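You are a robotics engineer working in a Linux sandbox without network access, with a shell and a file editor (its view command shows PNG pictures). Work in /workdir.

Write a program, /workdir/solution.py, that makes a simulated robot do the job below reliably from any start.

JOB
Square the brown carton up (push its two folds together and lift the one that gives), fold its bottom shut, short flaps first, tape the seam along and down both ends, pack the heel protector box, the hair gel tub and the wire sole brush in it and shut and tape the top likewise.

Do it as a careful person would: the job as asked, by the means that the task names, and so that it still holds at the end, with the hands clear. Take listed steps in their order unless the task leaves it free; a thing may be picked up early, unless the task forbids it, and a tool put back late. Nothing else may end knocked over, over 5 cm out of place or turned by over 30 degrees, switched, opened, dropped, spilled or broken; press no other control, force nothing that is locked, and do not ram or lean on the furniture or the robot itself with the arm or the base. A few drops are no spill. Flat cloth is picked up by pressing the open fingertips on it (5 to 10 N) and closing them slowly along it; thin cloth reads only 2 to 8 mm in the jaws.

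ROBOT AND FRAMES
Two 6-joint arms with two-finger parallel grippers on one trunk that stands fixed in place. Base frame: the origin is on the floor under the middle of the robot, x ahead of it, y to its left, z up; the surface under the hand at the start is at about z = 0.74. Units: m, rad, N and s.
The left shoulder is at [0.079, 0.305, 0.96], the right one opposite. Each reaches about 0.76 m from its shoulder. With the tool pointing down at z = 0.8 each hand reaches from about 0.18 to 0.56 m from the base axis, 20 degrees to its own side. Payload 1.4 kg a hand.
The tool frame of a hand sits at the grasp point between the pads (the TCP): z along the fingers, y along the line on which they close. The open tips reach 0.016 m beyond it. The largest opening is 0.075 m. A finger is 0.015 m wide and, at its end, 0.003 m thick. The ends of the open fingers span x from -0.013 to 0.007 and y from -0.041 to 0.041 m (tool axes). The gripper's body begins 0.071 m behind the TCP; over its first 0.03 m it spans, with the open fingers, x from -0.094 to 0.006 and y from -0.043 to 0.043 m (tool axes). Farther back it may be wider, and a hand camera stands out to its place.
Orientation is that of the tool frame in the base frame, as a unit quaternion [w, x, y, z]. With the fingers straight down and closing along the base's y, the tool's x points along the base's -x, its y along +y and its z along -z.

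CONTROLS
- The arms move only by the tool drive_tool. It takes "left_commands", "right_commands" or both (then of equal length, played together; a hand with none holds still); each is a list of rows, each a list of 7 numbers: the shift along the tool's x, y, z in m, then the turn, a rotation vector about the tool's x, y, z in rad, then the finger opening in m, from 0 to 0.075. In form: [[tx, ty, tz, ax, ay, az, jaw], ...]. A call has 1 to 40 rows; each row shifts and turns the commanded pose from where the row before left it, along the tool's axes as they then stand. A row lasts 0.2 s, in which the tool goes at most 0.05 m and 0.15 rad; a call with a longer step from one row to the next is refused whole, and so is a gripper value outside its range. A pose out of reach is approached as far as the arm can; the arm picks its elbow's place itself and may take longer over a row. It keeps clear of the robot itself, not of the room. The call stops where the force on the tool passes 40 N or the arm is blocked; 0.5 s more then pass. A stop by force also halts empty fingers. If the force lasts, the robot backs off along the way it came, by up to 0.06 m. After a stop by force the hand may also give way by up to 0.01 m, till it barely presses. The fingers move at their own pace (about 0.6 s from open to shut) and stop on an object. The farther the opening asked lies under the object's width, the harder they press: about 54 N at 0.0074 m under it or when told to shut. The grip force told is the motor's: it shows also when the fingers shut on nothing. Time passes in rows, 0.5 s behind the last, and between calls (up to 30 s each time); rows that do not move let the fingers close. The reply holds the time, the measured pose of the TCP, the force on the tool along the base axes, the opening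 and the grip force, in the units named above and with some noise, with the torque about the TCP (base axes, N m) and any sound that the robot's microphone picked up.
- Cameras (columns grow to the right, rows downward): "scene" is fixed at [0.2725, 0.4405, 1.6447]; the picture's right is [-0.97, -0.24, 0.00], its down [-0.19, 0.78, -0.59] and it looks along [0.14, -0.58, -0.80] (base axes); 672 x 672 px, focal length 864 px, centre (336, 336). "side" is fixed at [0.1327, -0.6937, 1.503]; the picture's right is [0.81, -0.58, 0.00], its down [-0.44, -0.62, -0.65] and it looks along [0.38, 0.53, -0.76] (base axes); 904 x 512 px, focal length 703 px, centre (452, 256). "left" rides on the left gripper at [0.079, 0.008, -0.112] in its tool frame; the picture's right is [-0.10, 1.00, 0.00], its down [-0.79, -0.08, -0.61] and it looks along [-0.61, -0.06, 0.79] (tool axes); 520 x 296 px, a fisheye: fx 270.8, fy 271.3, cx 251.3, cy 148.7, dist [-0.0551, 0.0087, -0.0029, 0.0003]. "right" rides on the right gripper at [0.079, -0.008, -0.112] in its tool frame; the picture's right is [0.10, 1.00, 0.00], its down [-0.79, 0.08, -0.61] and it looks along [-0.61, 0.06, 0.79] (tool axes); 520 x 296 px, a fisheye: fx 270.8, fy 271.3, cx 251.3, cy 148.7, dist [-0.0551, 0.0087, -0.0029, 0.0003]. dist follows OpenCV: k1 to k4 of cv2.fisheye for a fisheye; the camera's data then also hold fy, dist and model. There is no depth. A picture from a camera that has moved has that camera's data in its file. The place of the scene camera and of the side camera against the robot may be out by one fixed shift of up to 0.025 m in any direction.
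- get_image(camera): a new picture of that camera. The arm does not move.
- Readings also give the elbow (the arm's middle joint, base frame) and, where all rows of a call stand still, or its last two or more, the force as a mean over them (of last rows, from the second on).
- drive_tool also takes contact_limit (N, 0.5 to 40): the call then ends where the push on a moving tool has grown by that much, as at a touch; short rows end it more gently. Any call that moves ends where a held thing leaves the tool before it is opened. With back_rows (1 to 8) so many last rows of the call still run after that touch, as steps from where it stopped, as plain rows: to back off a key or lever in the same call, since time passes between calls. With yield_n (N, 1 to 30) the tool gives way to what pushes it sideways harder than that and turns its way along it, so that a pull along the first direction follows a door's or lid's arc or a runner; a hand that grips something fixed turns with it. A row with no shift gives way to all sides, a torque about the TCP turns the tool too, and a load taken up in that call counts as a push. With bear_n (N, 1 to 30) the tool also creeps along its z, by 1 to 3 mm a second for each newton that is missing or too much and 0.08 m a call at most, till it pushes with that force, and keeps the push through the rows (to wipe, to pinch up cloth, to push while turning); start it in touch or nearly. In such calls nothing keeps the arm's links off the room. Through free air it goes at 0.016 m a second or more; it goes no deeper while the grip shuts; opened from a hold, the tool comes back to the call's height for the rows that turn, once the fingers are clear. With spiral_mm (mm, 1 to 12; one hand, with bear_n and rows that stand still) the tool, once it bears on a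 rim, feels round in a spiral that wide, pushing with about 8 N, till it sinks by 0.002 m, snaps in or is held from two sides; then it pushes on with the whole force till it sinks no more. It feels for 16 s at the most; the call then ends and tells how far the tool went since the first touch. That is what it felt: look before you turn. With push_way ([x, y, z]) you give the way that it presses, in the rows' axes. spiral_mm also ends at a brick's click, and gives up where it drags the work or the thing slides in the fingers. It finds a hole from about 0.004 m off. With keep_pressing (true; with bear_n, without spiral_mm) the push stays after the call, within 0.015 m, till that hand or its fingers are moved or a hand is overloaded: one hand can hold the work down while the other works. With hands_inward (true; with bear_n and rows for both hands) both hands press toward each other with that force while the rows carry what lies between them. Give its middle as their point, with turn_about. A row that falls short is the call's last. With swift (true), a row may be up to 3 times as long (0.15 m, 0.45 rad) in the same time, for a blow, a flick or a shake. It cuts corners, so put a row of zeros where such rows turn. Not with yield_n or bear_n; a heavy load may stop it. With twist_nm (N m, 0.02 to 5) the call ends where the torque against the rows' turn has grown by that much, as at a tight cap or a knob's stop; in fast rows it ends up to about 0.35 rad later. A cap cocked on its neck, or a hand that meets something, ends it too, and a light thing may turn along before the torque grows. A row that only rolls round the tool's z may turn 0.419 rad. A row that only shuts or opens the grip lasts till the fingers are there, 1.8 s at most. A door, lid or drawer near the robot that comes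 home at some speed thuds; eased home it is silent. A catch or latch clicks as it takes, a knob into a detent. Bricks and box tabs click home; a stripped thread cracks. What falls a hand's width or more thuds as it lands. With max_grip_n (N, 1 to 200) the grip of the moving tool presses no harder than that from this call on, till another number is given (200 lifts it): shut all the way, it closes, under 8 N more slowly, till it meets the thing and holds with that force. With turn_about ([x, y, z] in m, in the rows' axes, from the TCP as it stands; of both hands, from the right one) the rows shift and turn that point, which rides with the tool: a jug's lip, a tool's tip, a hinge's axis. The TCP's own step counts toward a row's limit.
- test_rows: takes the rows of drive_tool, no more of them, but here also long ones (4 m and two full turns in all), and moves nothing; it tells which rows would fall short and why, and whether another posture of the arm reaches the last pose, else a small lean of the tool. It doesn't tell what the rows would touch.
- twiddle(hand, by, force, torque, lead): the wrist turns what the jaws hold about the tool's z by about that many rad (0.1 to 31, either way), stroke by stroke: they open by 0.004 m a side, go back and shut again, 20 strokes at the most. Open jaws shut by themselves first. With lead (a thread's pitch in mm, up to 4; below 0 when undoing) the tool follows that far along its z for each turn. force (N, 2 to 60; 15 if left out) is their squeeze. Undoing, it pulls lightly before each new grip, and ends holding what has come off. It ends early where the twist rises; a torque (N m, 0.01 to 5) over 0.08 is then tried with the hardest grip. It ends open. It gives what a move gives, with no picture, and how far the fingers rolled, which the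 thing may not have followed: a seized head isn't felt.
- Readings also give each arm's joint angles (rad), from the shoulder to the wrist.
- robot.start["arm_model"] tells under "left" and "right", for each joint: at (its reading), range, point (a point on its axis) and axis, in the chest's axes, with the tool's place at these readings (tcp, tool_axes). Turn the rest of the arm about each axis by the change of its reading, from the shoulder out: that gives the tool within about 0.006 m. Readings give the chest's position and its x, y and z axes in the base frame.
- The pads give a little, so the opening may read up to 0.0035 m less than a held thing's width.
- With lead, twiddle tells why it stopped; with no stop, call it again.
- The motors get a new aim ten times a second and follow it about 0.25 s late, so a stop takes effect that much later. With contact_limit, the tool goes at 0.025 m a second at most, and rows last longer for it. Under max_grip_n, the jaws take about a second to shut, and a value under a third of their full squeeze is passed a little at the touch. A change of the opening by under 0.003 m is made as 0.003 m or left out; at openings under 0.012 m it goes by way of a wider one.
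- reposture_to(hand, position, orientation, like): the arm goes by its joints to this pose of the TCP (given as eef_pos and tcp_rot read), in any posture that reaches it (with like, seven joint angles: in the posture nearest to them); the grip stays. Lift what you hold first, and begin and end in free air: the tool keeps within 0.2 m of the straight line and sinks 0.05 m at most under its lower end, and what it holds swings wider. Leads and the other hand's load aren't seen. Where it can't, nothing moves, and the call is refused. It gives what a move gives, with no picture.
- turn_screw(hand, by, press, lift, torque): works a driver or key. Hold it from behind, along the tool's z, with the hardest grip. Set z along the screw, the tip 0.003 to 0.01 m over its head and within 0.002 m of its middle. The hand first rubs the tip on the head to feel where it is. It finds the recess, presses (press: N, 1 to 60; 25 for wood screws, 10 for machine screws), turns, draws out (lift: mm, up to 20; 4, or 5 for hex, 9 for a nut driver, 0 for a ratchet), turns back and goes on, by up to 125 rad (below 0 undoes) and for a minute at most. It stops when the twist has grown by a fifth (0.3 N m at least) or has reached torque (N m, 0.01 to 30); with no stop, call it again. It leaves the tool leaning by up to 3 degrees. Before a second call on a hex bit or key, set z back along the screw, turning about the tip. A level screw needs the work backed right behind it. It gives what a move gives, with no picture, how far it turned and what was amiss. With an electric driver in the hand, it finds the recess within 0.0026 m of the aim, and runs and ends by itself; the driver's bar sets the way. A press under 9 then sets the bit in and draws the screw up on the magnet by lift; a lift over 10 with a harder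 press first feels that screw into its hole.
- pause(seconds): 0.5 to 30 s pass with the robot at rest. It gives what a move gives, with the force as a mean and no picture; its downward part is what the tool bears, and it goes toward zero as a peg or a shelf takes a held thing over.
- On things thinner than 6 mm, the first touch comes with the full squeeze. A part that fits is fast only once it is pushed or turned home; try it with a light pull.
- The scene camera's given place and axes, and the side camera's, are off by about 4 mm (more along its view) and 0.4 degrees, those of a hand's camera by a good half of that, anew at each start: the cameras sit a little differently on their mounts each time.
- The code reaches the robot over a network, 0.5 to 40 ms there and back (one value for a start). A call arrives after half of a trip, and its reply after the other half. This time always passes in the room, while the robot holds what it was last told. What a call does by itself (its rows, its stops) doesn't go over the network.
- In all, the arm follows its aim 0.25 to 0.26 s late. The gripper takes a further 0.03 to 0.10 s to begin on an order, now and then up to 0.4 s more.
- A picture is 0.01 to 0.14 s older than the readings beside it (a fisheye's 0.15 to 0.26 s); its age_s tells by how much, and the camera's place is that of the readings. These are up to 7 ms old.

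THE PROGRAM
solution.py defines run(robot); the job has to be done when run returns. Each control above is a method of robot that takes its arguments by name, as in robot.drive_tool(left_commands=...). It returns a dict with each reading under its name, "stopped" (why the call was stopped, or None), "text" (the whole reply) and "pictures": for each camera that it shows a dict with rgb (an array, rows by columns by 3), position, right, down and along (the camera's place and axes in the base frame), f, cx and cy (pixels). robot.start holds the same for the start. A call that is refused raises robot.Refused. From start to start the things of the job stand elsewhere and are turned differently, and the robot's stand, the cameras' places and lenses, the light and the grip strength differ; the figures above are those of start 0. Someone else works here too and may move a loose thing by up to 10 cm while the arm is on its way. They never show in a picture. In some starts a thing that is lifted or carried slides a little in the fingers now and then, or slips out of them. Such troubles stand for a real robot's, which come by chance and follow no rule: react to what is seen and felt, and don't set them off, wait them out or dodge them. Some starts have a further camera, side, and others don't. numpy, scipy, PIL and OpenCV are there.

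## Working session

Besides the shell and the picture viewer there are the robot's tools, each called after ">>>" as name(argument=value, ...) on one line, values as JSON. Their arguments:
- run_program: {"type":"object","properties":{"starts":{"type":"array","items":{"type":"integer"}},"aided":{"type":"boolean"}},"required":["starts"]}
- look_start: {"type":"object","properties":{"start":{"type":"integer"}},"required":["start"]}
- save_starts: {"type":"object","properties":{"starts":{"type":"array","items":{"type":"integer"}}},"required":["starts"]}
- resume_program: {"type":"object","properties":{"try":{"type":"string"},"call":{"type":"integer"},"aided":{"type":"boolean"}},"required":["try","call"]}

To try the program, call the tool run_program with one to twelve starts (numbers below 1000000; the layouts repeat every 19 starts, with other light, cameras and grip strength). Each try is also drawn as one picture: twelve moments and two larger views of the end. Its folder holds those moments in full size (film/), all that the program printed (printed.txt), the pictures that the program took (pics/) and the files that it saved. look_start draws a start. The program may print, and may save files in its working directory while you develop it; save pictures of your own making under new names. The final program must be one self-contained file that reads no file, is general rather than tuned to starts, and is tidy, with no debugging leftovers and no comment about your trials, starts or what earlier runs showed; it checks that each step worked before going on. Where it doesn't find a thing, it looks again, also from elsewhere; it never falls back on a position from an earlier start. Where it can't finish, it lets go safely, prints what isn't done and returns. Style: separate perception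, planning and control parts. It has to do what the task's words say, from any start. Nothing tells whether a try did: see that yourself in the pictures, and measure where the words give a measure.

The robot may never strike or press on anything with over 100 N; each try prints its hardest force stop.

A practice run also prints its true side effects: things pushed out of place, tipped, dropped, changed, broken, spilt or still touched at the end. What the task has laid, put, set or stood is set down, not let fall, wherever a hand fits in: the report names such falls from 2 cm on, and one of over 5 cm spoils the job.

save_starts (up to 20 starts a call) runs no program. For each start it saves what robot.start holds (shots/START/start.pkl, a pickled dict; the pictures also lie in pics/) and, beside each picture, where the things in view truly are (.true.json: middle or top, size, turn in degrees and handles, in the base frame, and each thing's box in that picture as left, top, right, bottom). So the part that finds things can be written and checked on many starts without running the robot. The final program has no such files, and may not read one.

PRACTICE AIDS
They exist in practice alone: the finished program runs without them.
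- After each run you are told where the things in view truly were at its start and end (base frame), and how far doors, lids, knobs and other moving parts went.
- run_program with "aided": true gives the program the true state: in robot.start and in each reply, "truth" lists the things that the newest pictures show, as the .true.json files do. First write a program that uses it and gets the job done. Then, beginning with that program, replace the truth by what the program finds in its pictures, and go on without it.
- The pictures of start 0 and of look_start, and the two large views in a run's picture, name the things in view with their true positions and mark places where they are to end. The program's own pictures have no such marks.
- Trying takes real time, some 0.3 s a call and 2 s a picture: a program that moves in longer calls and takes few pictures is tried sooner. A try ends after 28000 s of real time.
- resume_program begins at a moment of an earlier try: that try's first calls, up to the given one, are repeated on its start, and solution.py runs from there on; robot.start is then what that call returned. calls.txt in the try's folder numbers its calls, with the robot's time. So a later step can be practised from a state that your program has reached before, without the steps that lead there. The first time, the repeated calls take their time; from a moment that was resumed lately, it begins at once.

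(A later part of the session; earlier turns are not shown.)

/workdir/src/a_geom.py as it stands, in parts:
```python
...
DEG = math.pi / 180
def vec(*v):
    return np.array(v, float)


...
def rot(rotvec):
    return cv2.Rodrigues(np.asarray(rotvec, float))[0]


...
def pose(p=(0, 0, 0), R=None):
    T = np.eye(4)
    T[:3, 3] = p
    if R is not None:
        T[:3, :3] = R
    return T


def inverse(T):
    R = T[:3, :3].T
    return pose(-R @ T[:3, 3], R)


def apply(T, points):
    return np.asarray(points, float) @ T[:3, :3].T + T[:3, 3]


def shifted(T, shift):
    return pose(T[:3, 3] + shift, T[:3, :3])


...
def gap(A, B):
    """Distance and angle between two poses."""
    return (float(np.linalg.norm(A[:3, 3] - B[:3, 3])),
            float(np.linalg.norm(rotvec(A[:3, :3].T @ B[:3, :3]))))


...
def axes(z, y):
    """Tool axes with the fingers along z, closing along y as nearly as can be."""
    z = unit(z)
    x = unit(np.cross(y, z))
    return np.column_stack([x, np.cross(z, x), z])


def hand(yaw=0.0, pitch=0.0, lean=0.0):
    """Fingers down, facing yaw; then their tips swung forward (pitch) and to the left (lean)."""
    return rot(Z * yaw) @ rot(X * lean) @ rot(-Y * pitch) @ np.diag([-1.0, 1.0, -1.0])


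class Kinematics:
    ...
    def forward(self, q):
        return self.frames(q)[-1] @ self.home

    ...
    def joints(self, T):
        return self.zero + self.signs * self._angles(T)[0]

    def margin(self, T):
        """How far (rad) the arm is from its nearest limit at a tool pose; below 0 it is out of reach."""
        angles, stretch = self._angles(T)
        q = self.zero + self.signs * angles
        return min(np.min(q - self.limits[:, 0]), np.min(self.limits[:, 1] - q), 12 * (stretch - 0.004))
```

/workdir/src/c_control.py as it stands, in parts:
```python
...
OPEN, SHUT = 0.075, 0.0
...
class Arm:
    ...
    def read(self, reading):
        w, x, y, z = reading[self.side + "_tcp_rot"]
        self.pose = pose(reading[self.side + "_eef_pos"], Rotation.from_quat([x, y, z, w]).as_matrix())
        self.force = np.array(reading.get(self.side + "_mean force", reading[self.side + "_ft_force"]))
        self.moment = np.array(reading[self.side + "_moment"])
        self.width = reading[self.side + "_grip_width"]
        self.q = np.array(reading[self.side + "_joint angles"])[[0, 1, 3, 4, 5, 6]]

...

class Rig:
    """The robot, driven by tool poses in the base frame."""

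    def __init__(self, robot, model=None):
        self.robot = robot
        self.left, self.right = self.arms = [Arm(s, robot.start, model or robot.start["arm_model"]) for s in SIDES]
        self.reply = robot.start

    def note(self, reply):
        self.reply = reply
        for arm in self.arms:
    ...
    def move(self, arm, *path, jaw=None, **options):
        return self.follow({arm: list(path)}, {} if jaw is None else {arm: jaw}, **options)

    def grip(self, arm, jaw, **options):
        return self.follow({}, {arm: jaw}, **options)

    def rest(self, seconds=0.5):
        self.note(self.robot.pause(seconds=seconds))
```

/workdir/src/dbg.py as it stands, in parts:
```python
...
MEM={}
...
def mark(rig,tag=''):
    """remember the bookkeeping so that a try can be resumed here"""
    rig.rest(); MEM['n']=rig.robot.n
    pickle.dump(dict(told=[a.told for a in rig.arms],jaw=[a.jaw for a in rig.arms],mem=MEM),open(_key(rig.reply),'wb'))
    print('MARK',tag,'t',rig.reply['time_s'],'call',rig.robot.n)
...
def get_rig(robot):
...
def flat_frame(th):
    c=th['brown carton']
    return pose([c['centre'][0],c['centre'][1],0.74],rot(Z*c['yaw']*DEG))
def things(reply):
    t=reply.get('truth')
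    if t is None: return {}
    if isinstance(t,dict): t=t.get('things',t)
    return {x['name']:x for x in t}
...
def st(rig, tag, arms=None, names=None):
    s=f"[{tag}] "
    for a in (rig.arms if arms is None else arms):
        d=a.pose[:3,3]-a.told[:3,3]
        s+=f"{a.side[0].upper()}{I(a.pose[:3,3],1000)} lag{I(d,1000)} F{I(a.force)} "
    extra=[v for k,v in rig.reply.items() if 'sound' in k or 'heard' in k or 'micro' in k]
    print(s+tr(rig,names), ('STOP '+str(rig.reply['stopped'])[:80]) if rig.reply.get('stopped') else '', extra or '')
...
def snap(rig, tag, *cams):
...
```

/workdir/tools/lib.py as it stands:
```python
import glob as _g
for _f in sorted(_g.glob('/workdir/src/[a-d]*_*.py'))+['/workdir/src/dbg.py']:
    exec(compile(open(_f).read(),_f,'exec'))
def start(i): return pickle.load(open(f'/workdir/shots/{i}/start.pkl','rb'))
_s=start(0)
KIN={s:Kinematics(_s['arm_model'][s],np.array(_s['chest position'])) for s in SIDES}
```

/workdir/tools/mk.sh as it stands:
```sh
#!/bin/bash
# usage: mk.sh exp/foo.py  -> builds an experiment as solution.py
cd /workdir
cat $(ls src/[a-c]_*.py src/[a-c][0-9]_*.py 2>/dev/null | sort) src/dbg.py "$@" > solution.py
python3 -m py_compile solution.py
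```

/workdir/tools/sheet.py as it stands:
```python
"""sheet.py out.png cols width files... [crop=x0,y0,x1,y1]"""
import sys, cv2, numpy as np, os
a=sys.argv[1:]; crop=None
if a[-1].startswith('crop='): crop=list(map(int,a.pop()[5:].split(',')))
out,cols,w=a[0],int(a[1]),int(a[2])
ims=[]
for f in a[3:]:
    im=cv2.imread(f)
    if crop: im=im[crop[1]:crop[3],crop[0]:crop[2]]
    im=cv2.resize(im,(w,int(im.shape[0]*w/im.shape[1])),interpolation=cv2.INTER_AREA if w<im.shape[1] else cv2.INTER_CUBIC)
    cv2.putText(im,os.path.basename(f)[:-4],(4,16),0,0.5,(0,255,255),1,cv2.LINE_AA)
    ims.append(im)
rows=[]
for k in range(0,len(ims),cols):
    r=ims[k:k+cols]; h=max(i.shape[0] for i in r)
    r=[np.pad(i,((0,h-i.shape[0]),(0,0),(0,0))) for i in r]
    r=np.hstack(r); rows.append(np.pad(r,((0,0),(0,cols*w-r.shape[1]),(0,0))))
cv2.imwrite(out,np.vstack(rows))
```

View /workdir/tmp/s.png

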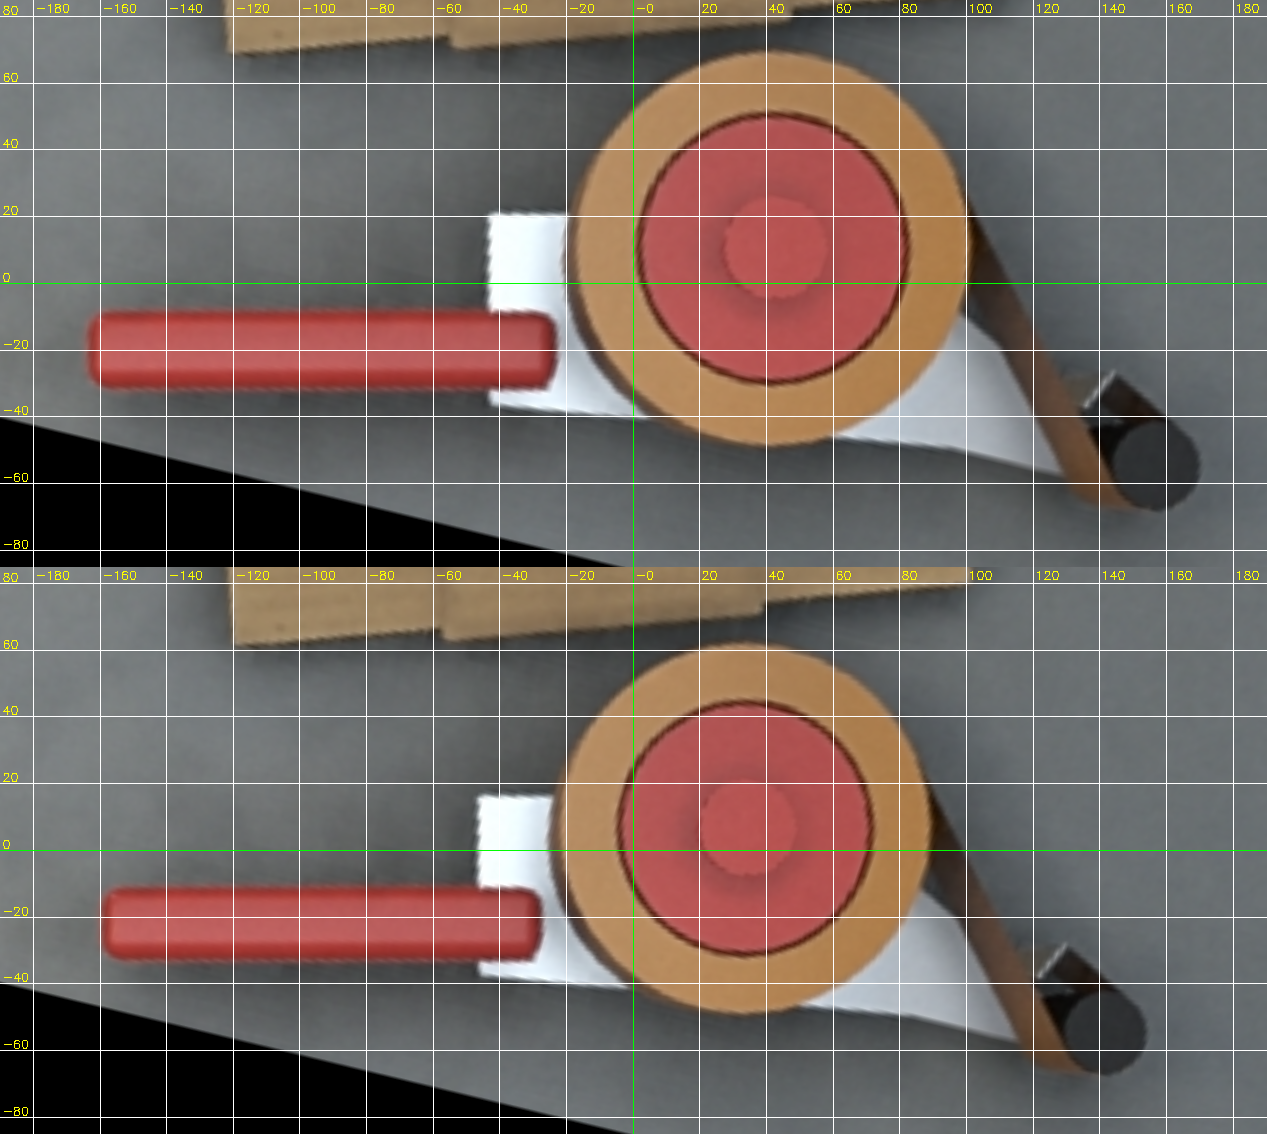

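```bash
cd /workdir
cat > tmp/t.py <<'E'
exec(open('tools/lib.py').read())
import itertools
k=KIN['right']
def gunpose(C,s,z,al):   # C: carton frame with x = travel dir
    R=np.column_stack([-Z,-X,np.cross(-Z,-X)])
    return C@pose([s,0,z],rot(Y*al)@R)
def grip(beta,rev,gx=-0.205):
    R=hand(0,beta)
    if rev: R=R@rot(Z*math.pi)
    return pose([gx,0.0328,0],R)
def keys(h):
    return [(-0.116,h-0.045,0),(-0.116,h+0.012,0),(-0.06,h+0.012,10*DEG),(0.05,h+0.012,40*DEG),(0.116,h+0.012,55*DEG),(0.116,h-0.045,58*DEG),(0.125,h-0.045,20*DEG)]
for rev in (0,1):
  for beta in (0,20,35,50,65):
    g=grip(beta*DEG,rev); res=[]
    for x,y,yaw in itertools.product(np.arange(0.34,0.56,0.03),np.arange(-0.3,0.0,0.04),range(0,360,15)):
        C=pose([x,y,0],rot(Z*yaw*DEG)); m=9;near=9
        for h in (0.902,0.843):
            for key in keys(h):
                T=gunpose(C,*key)@g; m=min(m,k.margin(T))
                if m<0: break
                c=apply(T,k.centre); near=min(near,np.linalg.norm(c[:2]-k.base[:2]),np.linalg.norm(T[:2,3]-k.base[:2]))
            if m<0: break
        if m>0: res.append((min(m,(near-0.13)*4),round(x,2),round(y,2),yaw,m,near))
    res.sort(reverse=True)
    print('rev',rev,'beta',beta,len(res),[tuple(np.round(r[1:],2).tolist()) for r in res[:4]])
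E
time python3 tmp/t.py
```

```text
rev 0 beta 0 0 []
rev 0 beta 20 0 []
rev 0 beta 35 0 []
rev 0 beta 50 0 []
rev 0 beta 65 0 []
rev 1 beta 0 260 [(0.55, -0.02, 120.0, 0.62, 0.4), (0.55, -0.1, 105.0, 0.59, 0.36), (0.52, -0.02, 120.0, 0.58, 0.37), (0.55, -0.14, 105.0, 0.56, 0.35)]
rev 1 beta 20 247 [(0.49, -0.1, 135.0, 0.68, 0.31), (0.52, -0.22, 120.0, 0.68, 0.3), (0.49, -0.06, 135.0, 0.67, 0.34), (0.55, -0.14, 120.0, 0.65, 0.37)]
rev 1 beta 35 126 [(0.52, -0.26, 105.0, 0.4, 0.36), (0.37, -0.02, 150.0, 0.4, 0.3), (0.43, -0.14, 135.0, 0.4, 0.27), (0.49, -0.3, 105.0, 0.4, 0.32)]
rev 1 beta 50 15 [(0.34, -0.06, 150.0, 0.14, 0.29), (0.4, -0.26, 120.0, 0.12, 0.25), (0.43, -0.22, 120.0, 0.11, 0.3), (0.34, -0.1, 150.0, 0.1, 0.25)]
rev 1 beta 65 0 []
real	0m2.496s
user	0m2.546s
sys	0m0.075s
```

```bash
cd /workdir
python3 - <<'E'
s=open('src/c_control.py').read()
s=s.replace('''

class Rig:''','''
    def sweep(self, start, goal):
        """Poses on the way between two, with the joints turning evenly."""
        a, b = self.kin.joints(start), self.kin.joints(goal)
        count = max(1, math.ceil(np.abs(b - a).max() / 0.09))
        return [self.kin.forward(a + (b - a) * k / count) for k in range(1, count)] + [goal]


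class Rig:''')
s=s.replace('''    def grip(self''','''    def glide(self, arm, *goals, **options):
        path = [arm.told]
        for goal in goals:
            path += arm.sweep(path[-1], goal)
        return self.move(arm, *path[1:], **{"speed": 0.24, "spin": 0.7, **options})

    def settle(self, arm, goal, rounds=2):
        """Take out what the soft arm trails behind a pose in free air."""
        for _ in range(rounds):
            if max(np.multiply(gap(arm.pose, goal), (1, 0.1))) < 0.0012:
                break
            self.move(arm, goal @ inverse(arm.pose) @ arm.told)

    def grip(self''')
open('src/c_control.py','w').write(s)
E
cat > exp/g1.py <<'E'
def gun_frame(th):
    g=th['red tape gun']
    return pose(g['centre'],rot(Z*g['yaw']*DEG))
def run(robot):
    rig=get_rig(robot); L,R=rig.arms
    C=flat_frame(things(robot.start)); MEM['C']=C
    G=pose([0.48,-0.496,0.769],rot(Z*6*DEG))
    nat=pose([-0.062,-0.0177,0.0],hand()); rev=pose([-0.045,-0.0177,-0.002],hand(math.pi))
    up=lambda T,h: shifted(T,Z*h)
    rig.glide(R,up(G@nat,0.1)); rig.move(R,G@nat); rig.settle(R,G@nat); snap(rig,'nat','right')
    rig.grip(R,SHUT); st(rig,'grip',[R],['red tape gun']); print(R.width)
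    G2=pose([0.47,-0.54,0.769],rot(Z*62*DEG))
    rig.move(R,up(G@nat,0.04)); rig.rest(); st(rig,'lift',[R],['red tape gun']); print(R.force,R.moment)
    rig.move(R,up(G2@nat,0.04),G2@nat); rig.grip(R,OPEN); st(rig,'put',[R],['red tape gun'])
    G2=gun_frame(things(rig.reply)); print(R.kin.margin(G2@rev))
    rig.move(R,up(R.told,0.08)); rig.glide(R,up(G2@rev,0.08)); rig.move(R,G2@rev); rig.settle(R,G2@rev); snap(rig,'rev','right')
    rig.grip(R,SHUT); st(rig,'grip',[R],['red tape gun']); print(R.width)
    MEM['hold']=inverse(R.pose)@gun_frame(things(rig.reply))
    rig.move(R,up(R.told,0.12)); rig.rest(); st(rig,'lift',[R],['red tape gun']); print(R.force,R.moment)
    T=pose([0.44,-0.2,1.05],axes(X,-Y)); print(T[:3,:3], R.kin.joints(T))
    rig.move(R,shifted(R.told,vec(-0.05,0,0.08)))
    rig.glide(R,T); rig.rest(); st(rig,'hang',[R],['red tape gun']); print(R.force,R.moment,R.width)
    mark(rig)
    snap(rig,'hang','scene','right','side')
E
tools/mk.sh exp/g1.py; python3 - <<'E'
exec(open('/workdir/tools/lib.py').read())
for y in (Y,-Y):
    T=pose([0.44,-0.2,1.05],axes(X,y)); print(T[:3,0],KIN['right'].joints(T))
E
```

```text
[ 0.  0. -1.] [ 0.4373 -0.3143  2.6071 -0.7219  2.0081  0.    ]
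[0. 0. 1.] [ 0.4378  0.0533  2.7968 -1.2792  2.0086  3.1416]
```

```bash
cd /workdir; sed -i 's/T=pose(\[0.44,-0.2,1.05\],axes(X,-Y))/T=pose([0.47,-0.17,1.0],axes(X,Y))/' exp/g1.py; tools/mk.sh exp/g1.py
```

```text
(no output)
```

>>> run_program(starts=[15], aided=true)

```text
start 15: the program ran to its end; ended at 38 s after 26 calls; force stops 0; side effects: tape gun is still touched; picture: runs/012_start15/film.png
truly, at the start (base frame, m): brown carton middle [0.442, -0.12, 0.742], turned -86.0 degrees; heel protector box middle [0.568, 0.175, 0.764], turned 72.0 degrees; brown carton inside top [0.4, -0.123, 0.808], turned -86.0 degrees; hair gel tub middle [0.475, 0.141, 0.766], turned 69.0 degrees; wire sole brush middle [0.416, 0.207, 0.761], turned 66.0 degrees; brown carton left bottom flap middle [0.362, -0.09, 0.748], turned to 0.0 degrees (shut 90.0, open 0.0); brown carton front bottom flap middle [0.361, -0.125, 0.742], turned to 0.0 degrees (shut 90.0, open 0.0); brown carton left wall middle [0.44, -0.085, 0.748], turned to 2.0 degrees (shut 90.0, open 0.0); goods board middle [0.492, 0.177, 0.744], turned 69.0 degrees; brown carton back bottom flap middle [0.369, -0.255, 0.75], turned to 0.0 degrees (shut 90.0, open 0.0); brown carton right bottom flap middle [0.375, -0.29, 0.744], turned to -0.0 degrees (shut 90.0, open 0.0); brown carton back wall middle [0.45, -0.25, 0.75], turned to 178.0 degrees (shut 90.0, open 0.0); brown carton left top flap middle [0.517, -0.08, 0.748], turned to 0.0 degrees (shut 90.0, open 0.0); brown carton front top flap middle [0.523, -0.115, 0.742], turned to 0.0 degrees (shut 90.0, open 0.0); brown carton right wall middle [0.452, -0.285, 0.744], turned to 2.0 degrees (shut 90.0, open 0.0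); brown carton back top flap middle [0.531, -0.245, 0.75], turned to 0.0 degrees (shut 90.0, open 0.0)
truly, at the end (base frame, m): brown carton middle [0.442, -0.12, 0.742], turned -86.0 degrees; heel protector box middle [0.568, 0.175, 0.764], turned 72.0 degrees; brown carton inside top [0.4, -0.123, 0.808], turned -86.0 degrees; hair gel tub middle [0.475, 0.141, 0.766], turned 69.0 degrees; wire sole brush middle [0.416, 0.207, 0.761], turned 66.0 degrees; red tape gun middle [0.484, -0.189, 0.905], turned -2.0 degrees; brown carton back top flap middle [0.531, -0.245, 0.75], turned to 0.6 degrees (shut 90.0, open 0.0); brown carton back wall middle [0.45, -0.25, 0.75], turned to 178.0 degrees (shut 90.0, open 0.0); brown carton front top flap middle [0.523, -0.115, 0.742], turned to 0.0 degrees (shut 90.0, open 0.0); brown carton left top flap middle [0.517, -0.08, 0.748], turned to 0.4 degrees (shut 90.0, open 0.0); brown carton left wall middle [0.44, -0.085, 0.748], turned to 2.0 degrees (shut 90.0, open 0.0); brown carton right top flap middle [0.53, -0.28, 0.744], turned to -0.1 degrees (shut 90.0, open 0.0); brown carton right wall middle [0.453, -0.285, 0.744], turned to 2.0 degrees (shut 90.0, open 0.0); brown carton back bottom flap middle [0.369, -0.255, 0.75], turned to 0.0 degrees (shut 90.0, open 0.0); brown carton front bottom flap middle [0.361, -0.125, 0.742], turned to 0.0 degrees (shut 90.0, open 0.0); goods board middle [0.492, 0.177, 0.744], turned 69.0 degrees
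truly, parts that move: brown carton left bottom flap turns from 90 (shut) to 0 (open) degrees: 0 at the start, 0 to 0 on the way, 0 at the end; brown carton front bottom flap turns from 90 (shut) to 0 (open) degrees: 0 at the start, 0 to 0 on the way, 0 at the end; brown carton left wall turns from 90 (shut) to 0 (open) degrees: 2 at the start, 2 to 2 on the way, 2 at the end; brown carton back bottom flap turns from 90 (shut) to 0 (open) degrees: 0 at the start, 0 to 0 on the way, 0 at the end; brown carton right bottom flap turns from 90 (shut) to 0 (open) degrees: -0 at the start, -0 to -0 on the way, -0 at the end; brown carton back wall turns from 90 (shut) to 0 (open) degrees: 178 at the start, 178 to 178 on the way, 178 at the end; brown carton left top flap turns from 90 (shut) to 0 (open) degrees: 0 at the start, 0 to 0.4 on the way, 0.4 at the end; brown carton front top flap turns from 90 (shut) to 0 (open) degrees: 0 at the start, 0 to 0 on the way, 0 at the end
[grip] R(421 -521 769) lag(-1 -1 0) F(0 -0 -0) C[0.442 -0.12 0.742] y-86 t0|W 2 2|b 0 -0 ? 0|t 0 -0 ? 0|gun [0.48 -0.496 0.769] y6.0 t0  
0.0218
[lift] R(409 -515 792) lag(-11 5 -17) F(1 -0 -5) C[0.442 -0.12 0.742] y-86 t0|W 2 2|b 0 -0 ? 0|t 0 -0 ? 0|gun [0.467 -0.491 0.789] y6.0 t3  
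[ 0.54 -0.19 -5.29] [-0.05  0.34  0.01]
[put] R(455 -602 769) lag(-1 1 0) F(-2 1 0) C[0.442 -0.12 0.742] y-86 t0|W 2 2|b 0 -0 ? 0|t 0 -0 ? 0|gun [0.469 -0.539 0.769] y62.0 t0  
0.3250256689715246
[grip] R(462 -587 764) lag(-1 1 -2) F(-3 3 -0) C[0.442 -0.12 0.742] y-86 t0|W 2 2|b 0 -0 ? 0|t 0 -0 ? 0|gun [0.469 -0.539 0.769] y62.0 t0  
0.0218
[lift] R(462 -593 874) lag(-2 -5 -13) F(0 -0 -3) C[0.442 -0.12 0.742] y-86 t0|W 2 2|b 0 -0 0 0|t 0 -0 ? ?|gun [0.468 -0.547 0.876] y62.0 t2  
[ 0.35 -0.25 -3.49] [-0.25  0.06 -0.02]
[[ 0. -0.  1.]
 [ 0.  1.  0.]
 [-1.  0.  0.]] [ 0.4898  0.0198  2.5849 -1.0339  2.0606 -0.    ]
[hang] R(492 -170 947) lag(22 -0 -53) F(2 0 -2) C[0.442 -0.12 0.742] y-86 t0|W 2 2|b ? ? 0 0|t 0 -0 -0 1|gun [0.484 -0.189 0.905] y-1.0 t90  
[ 1.98  0.25 -2.36] [ 0.18 -0.03 -0.02] 0.0218
MARK  t 38.3 call 23
```

```bash
cd /workdir/runs; python3 ../tools/sheet.py /workdir/tmp/s.png 3 560 012_start15/s00[12435]*.png
```

```text
(no output)
```

View /workdir/tmp/s.png

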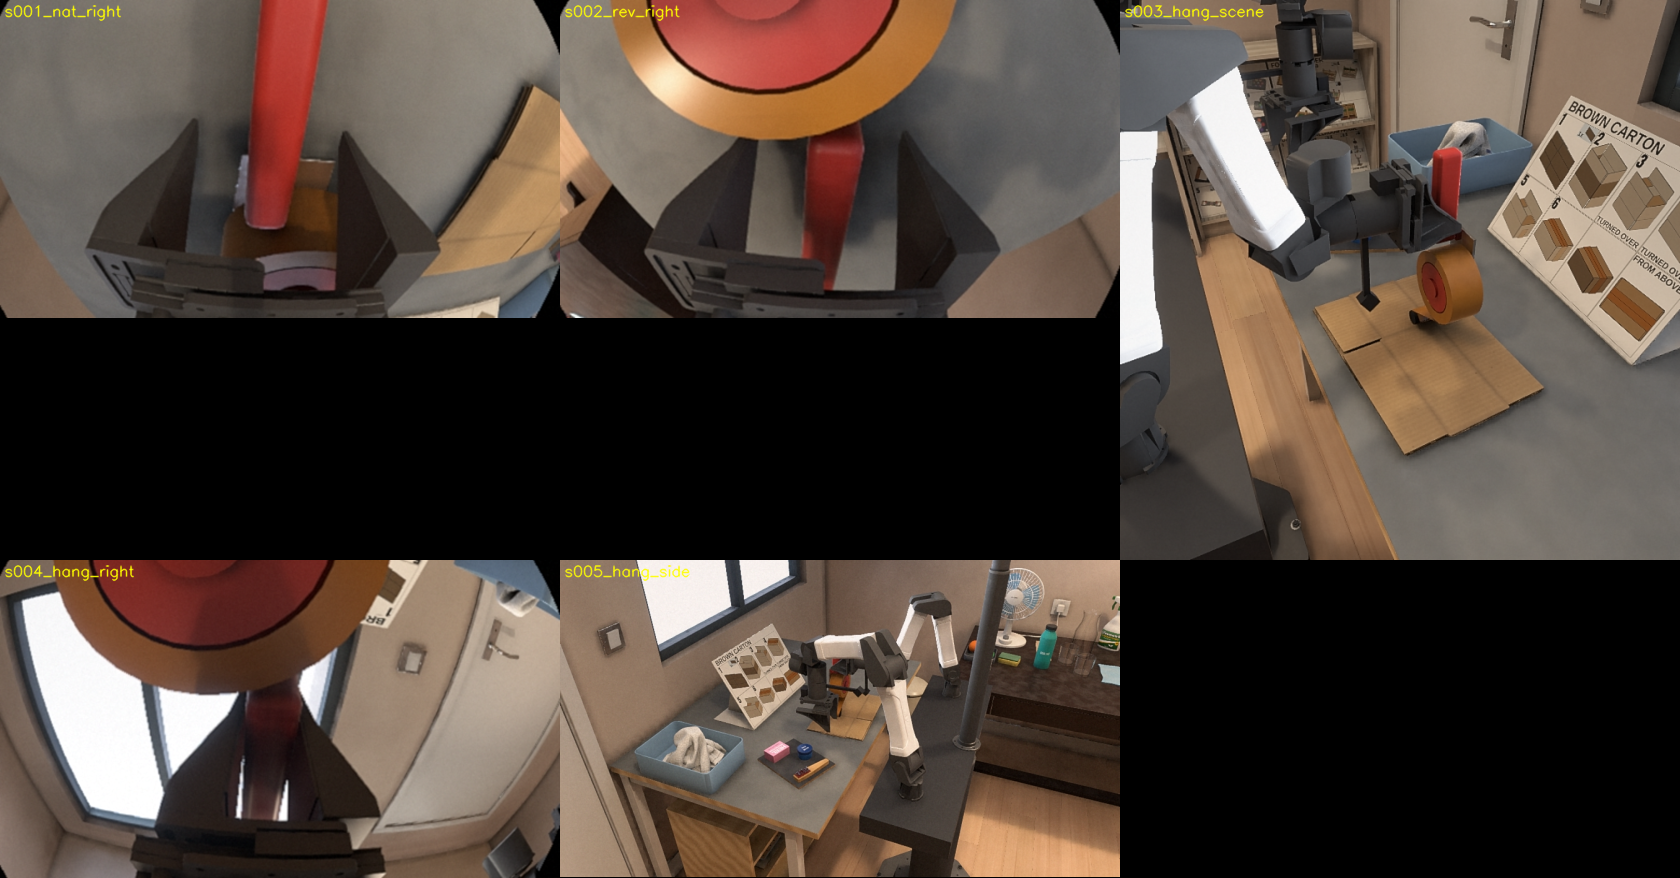

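```bash
cd /workdir && ls -la . src exp tools runs && wc -l src/*.py
```

```text
.:
total 72
drwxr-xr-x 12 agent agent  4096 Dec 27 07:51 .
drwxr-xr-x 22 root  root   4096 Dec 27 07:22 ..
drwxr-xr-x  2 agent agent  4096 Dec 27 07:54 __pycache__
drwxr-xr-x  2 agent agent  4096 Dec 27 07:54 exp
drwxr-xr-x  2 agent agent  4096 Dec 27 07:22 pics
drwxr-xr-x 13 agent agent  4096 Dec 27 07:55 runs
drwxr-xr-x 21 agent agent  4096 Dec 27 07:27 shots
-rw-r--r--  1 agent agent 18611 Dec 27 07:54 solution.py
drwxr-xr-x  2 agent agent  4096 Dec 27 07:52 src
drwxr-xr-x  3 agent agent  4096 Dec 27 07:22 start0
drwxr-xr-x  2 agent agent  4096 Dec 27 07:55 states
drwxr-xr-x  2 agent agent  4096 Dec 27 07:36 tmp
drwxr-xr-x  2 agent agent  4096 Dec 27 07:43 tools

exp:
total 24
drwxr-xr-x  2 agent agent 4096 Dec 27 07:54 .
drwxr-xr-x 12 agent agent 4096 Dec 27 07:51 ..
-rw-r--r--  1 agent agent  777 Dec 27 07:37 e1.py
-rw-r--r--  1 agent agent  957 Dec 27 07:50 e2.py
-rw-r--r--  1 agent agent  473 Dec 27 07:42 e3.py
-rw-r--r--  1 agent agent 1497 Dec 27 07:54 g1.py

runs:
total 52
drwxr-xr-x 13 agent agent 4096 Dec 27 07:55 .
drwxr-xr-x 12 agent agent 4096 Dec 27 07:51 ..
drwxr-xr-x  4 agent agent 4096 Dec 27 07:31 002_start0
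drwxr-xr-x  4 agent agent 4096 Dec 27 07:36 003_start15
drwxr-xr-x  4 agent agent 4096 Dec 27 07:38 004_start15
drwxr-xr-x  3 agent agent 4096 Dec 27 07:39 005_start15
drwxr-xr-x  4 agent agent 4096 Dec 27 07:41 006_start15
drwxr-xr-x  3 agent agent 4096 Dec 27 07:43 007_start15
drwxr-xr-x  4 agent agent 4096 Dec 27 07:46 008_start15
drwxr-xr-x  4 agent agent 4096 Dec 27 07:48 009_start15
drwxr-xr-x  4 agent agent 4096 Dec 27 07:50 010_start15
drwxr-xr-x  4 agent agent 4096 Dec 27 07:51 011_start15
drwxr-xr-x  4 agent agent 4096 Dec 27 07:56 012_start15

src:
total 32
drwxr-xr-x  2 agent agent 4096 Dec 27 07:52 .
drwxr-xr-x 12 agent agent 4096 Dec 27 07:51 ..
-rw-r--r--  1 agent agent 5498 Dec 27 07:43 a_geom.py
-rw-r--r--  1 agent agent 2779 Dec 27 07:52 b0_camera.py
-rw-r--r--  1 agent agent 4833 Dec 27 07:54 c_control.py
-rw-r--r--  1 agent agent 4004 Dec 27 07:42 dbg.py

tools:
total 28
drwxr-xr-x  2 agent agent 4096 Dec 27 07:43 .
drwxr-xr-x 12 agent agent 4096 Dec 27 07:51 ..
-rw-r--r--  1 agent agent  208 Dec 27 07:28 crop.py
-rw-r--r--  1 agent agent  316 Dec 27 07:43 lib.py
-rwxr-xr-x  1 agent agent  218 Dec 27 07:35 mk.sh
-rw-r--r--  1 agent agent 1182 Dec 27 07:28 overview.py
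-rw-r--r--  1 agent agent  816 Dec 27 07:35 sheet.py
  160 src/a_geom.py
   62 src/b0_camera.py
  110 src/c_control.py
   86 src/dbg.py
  418 total
```

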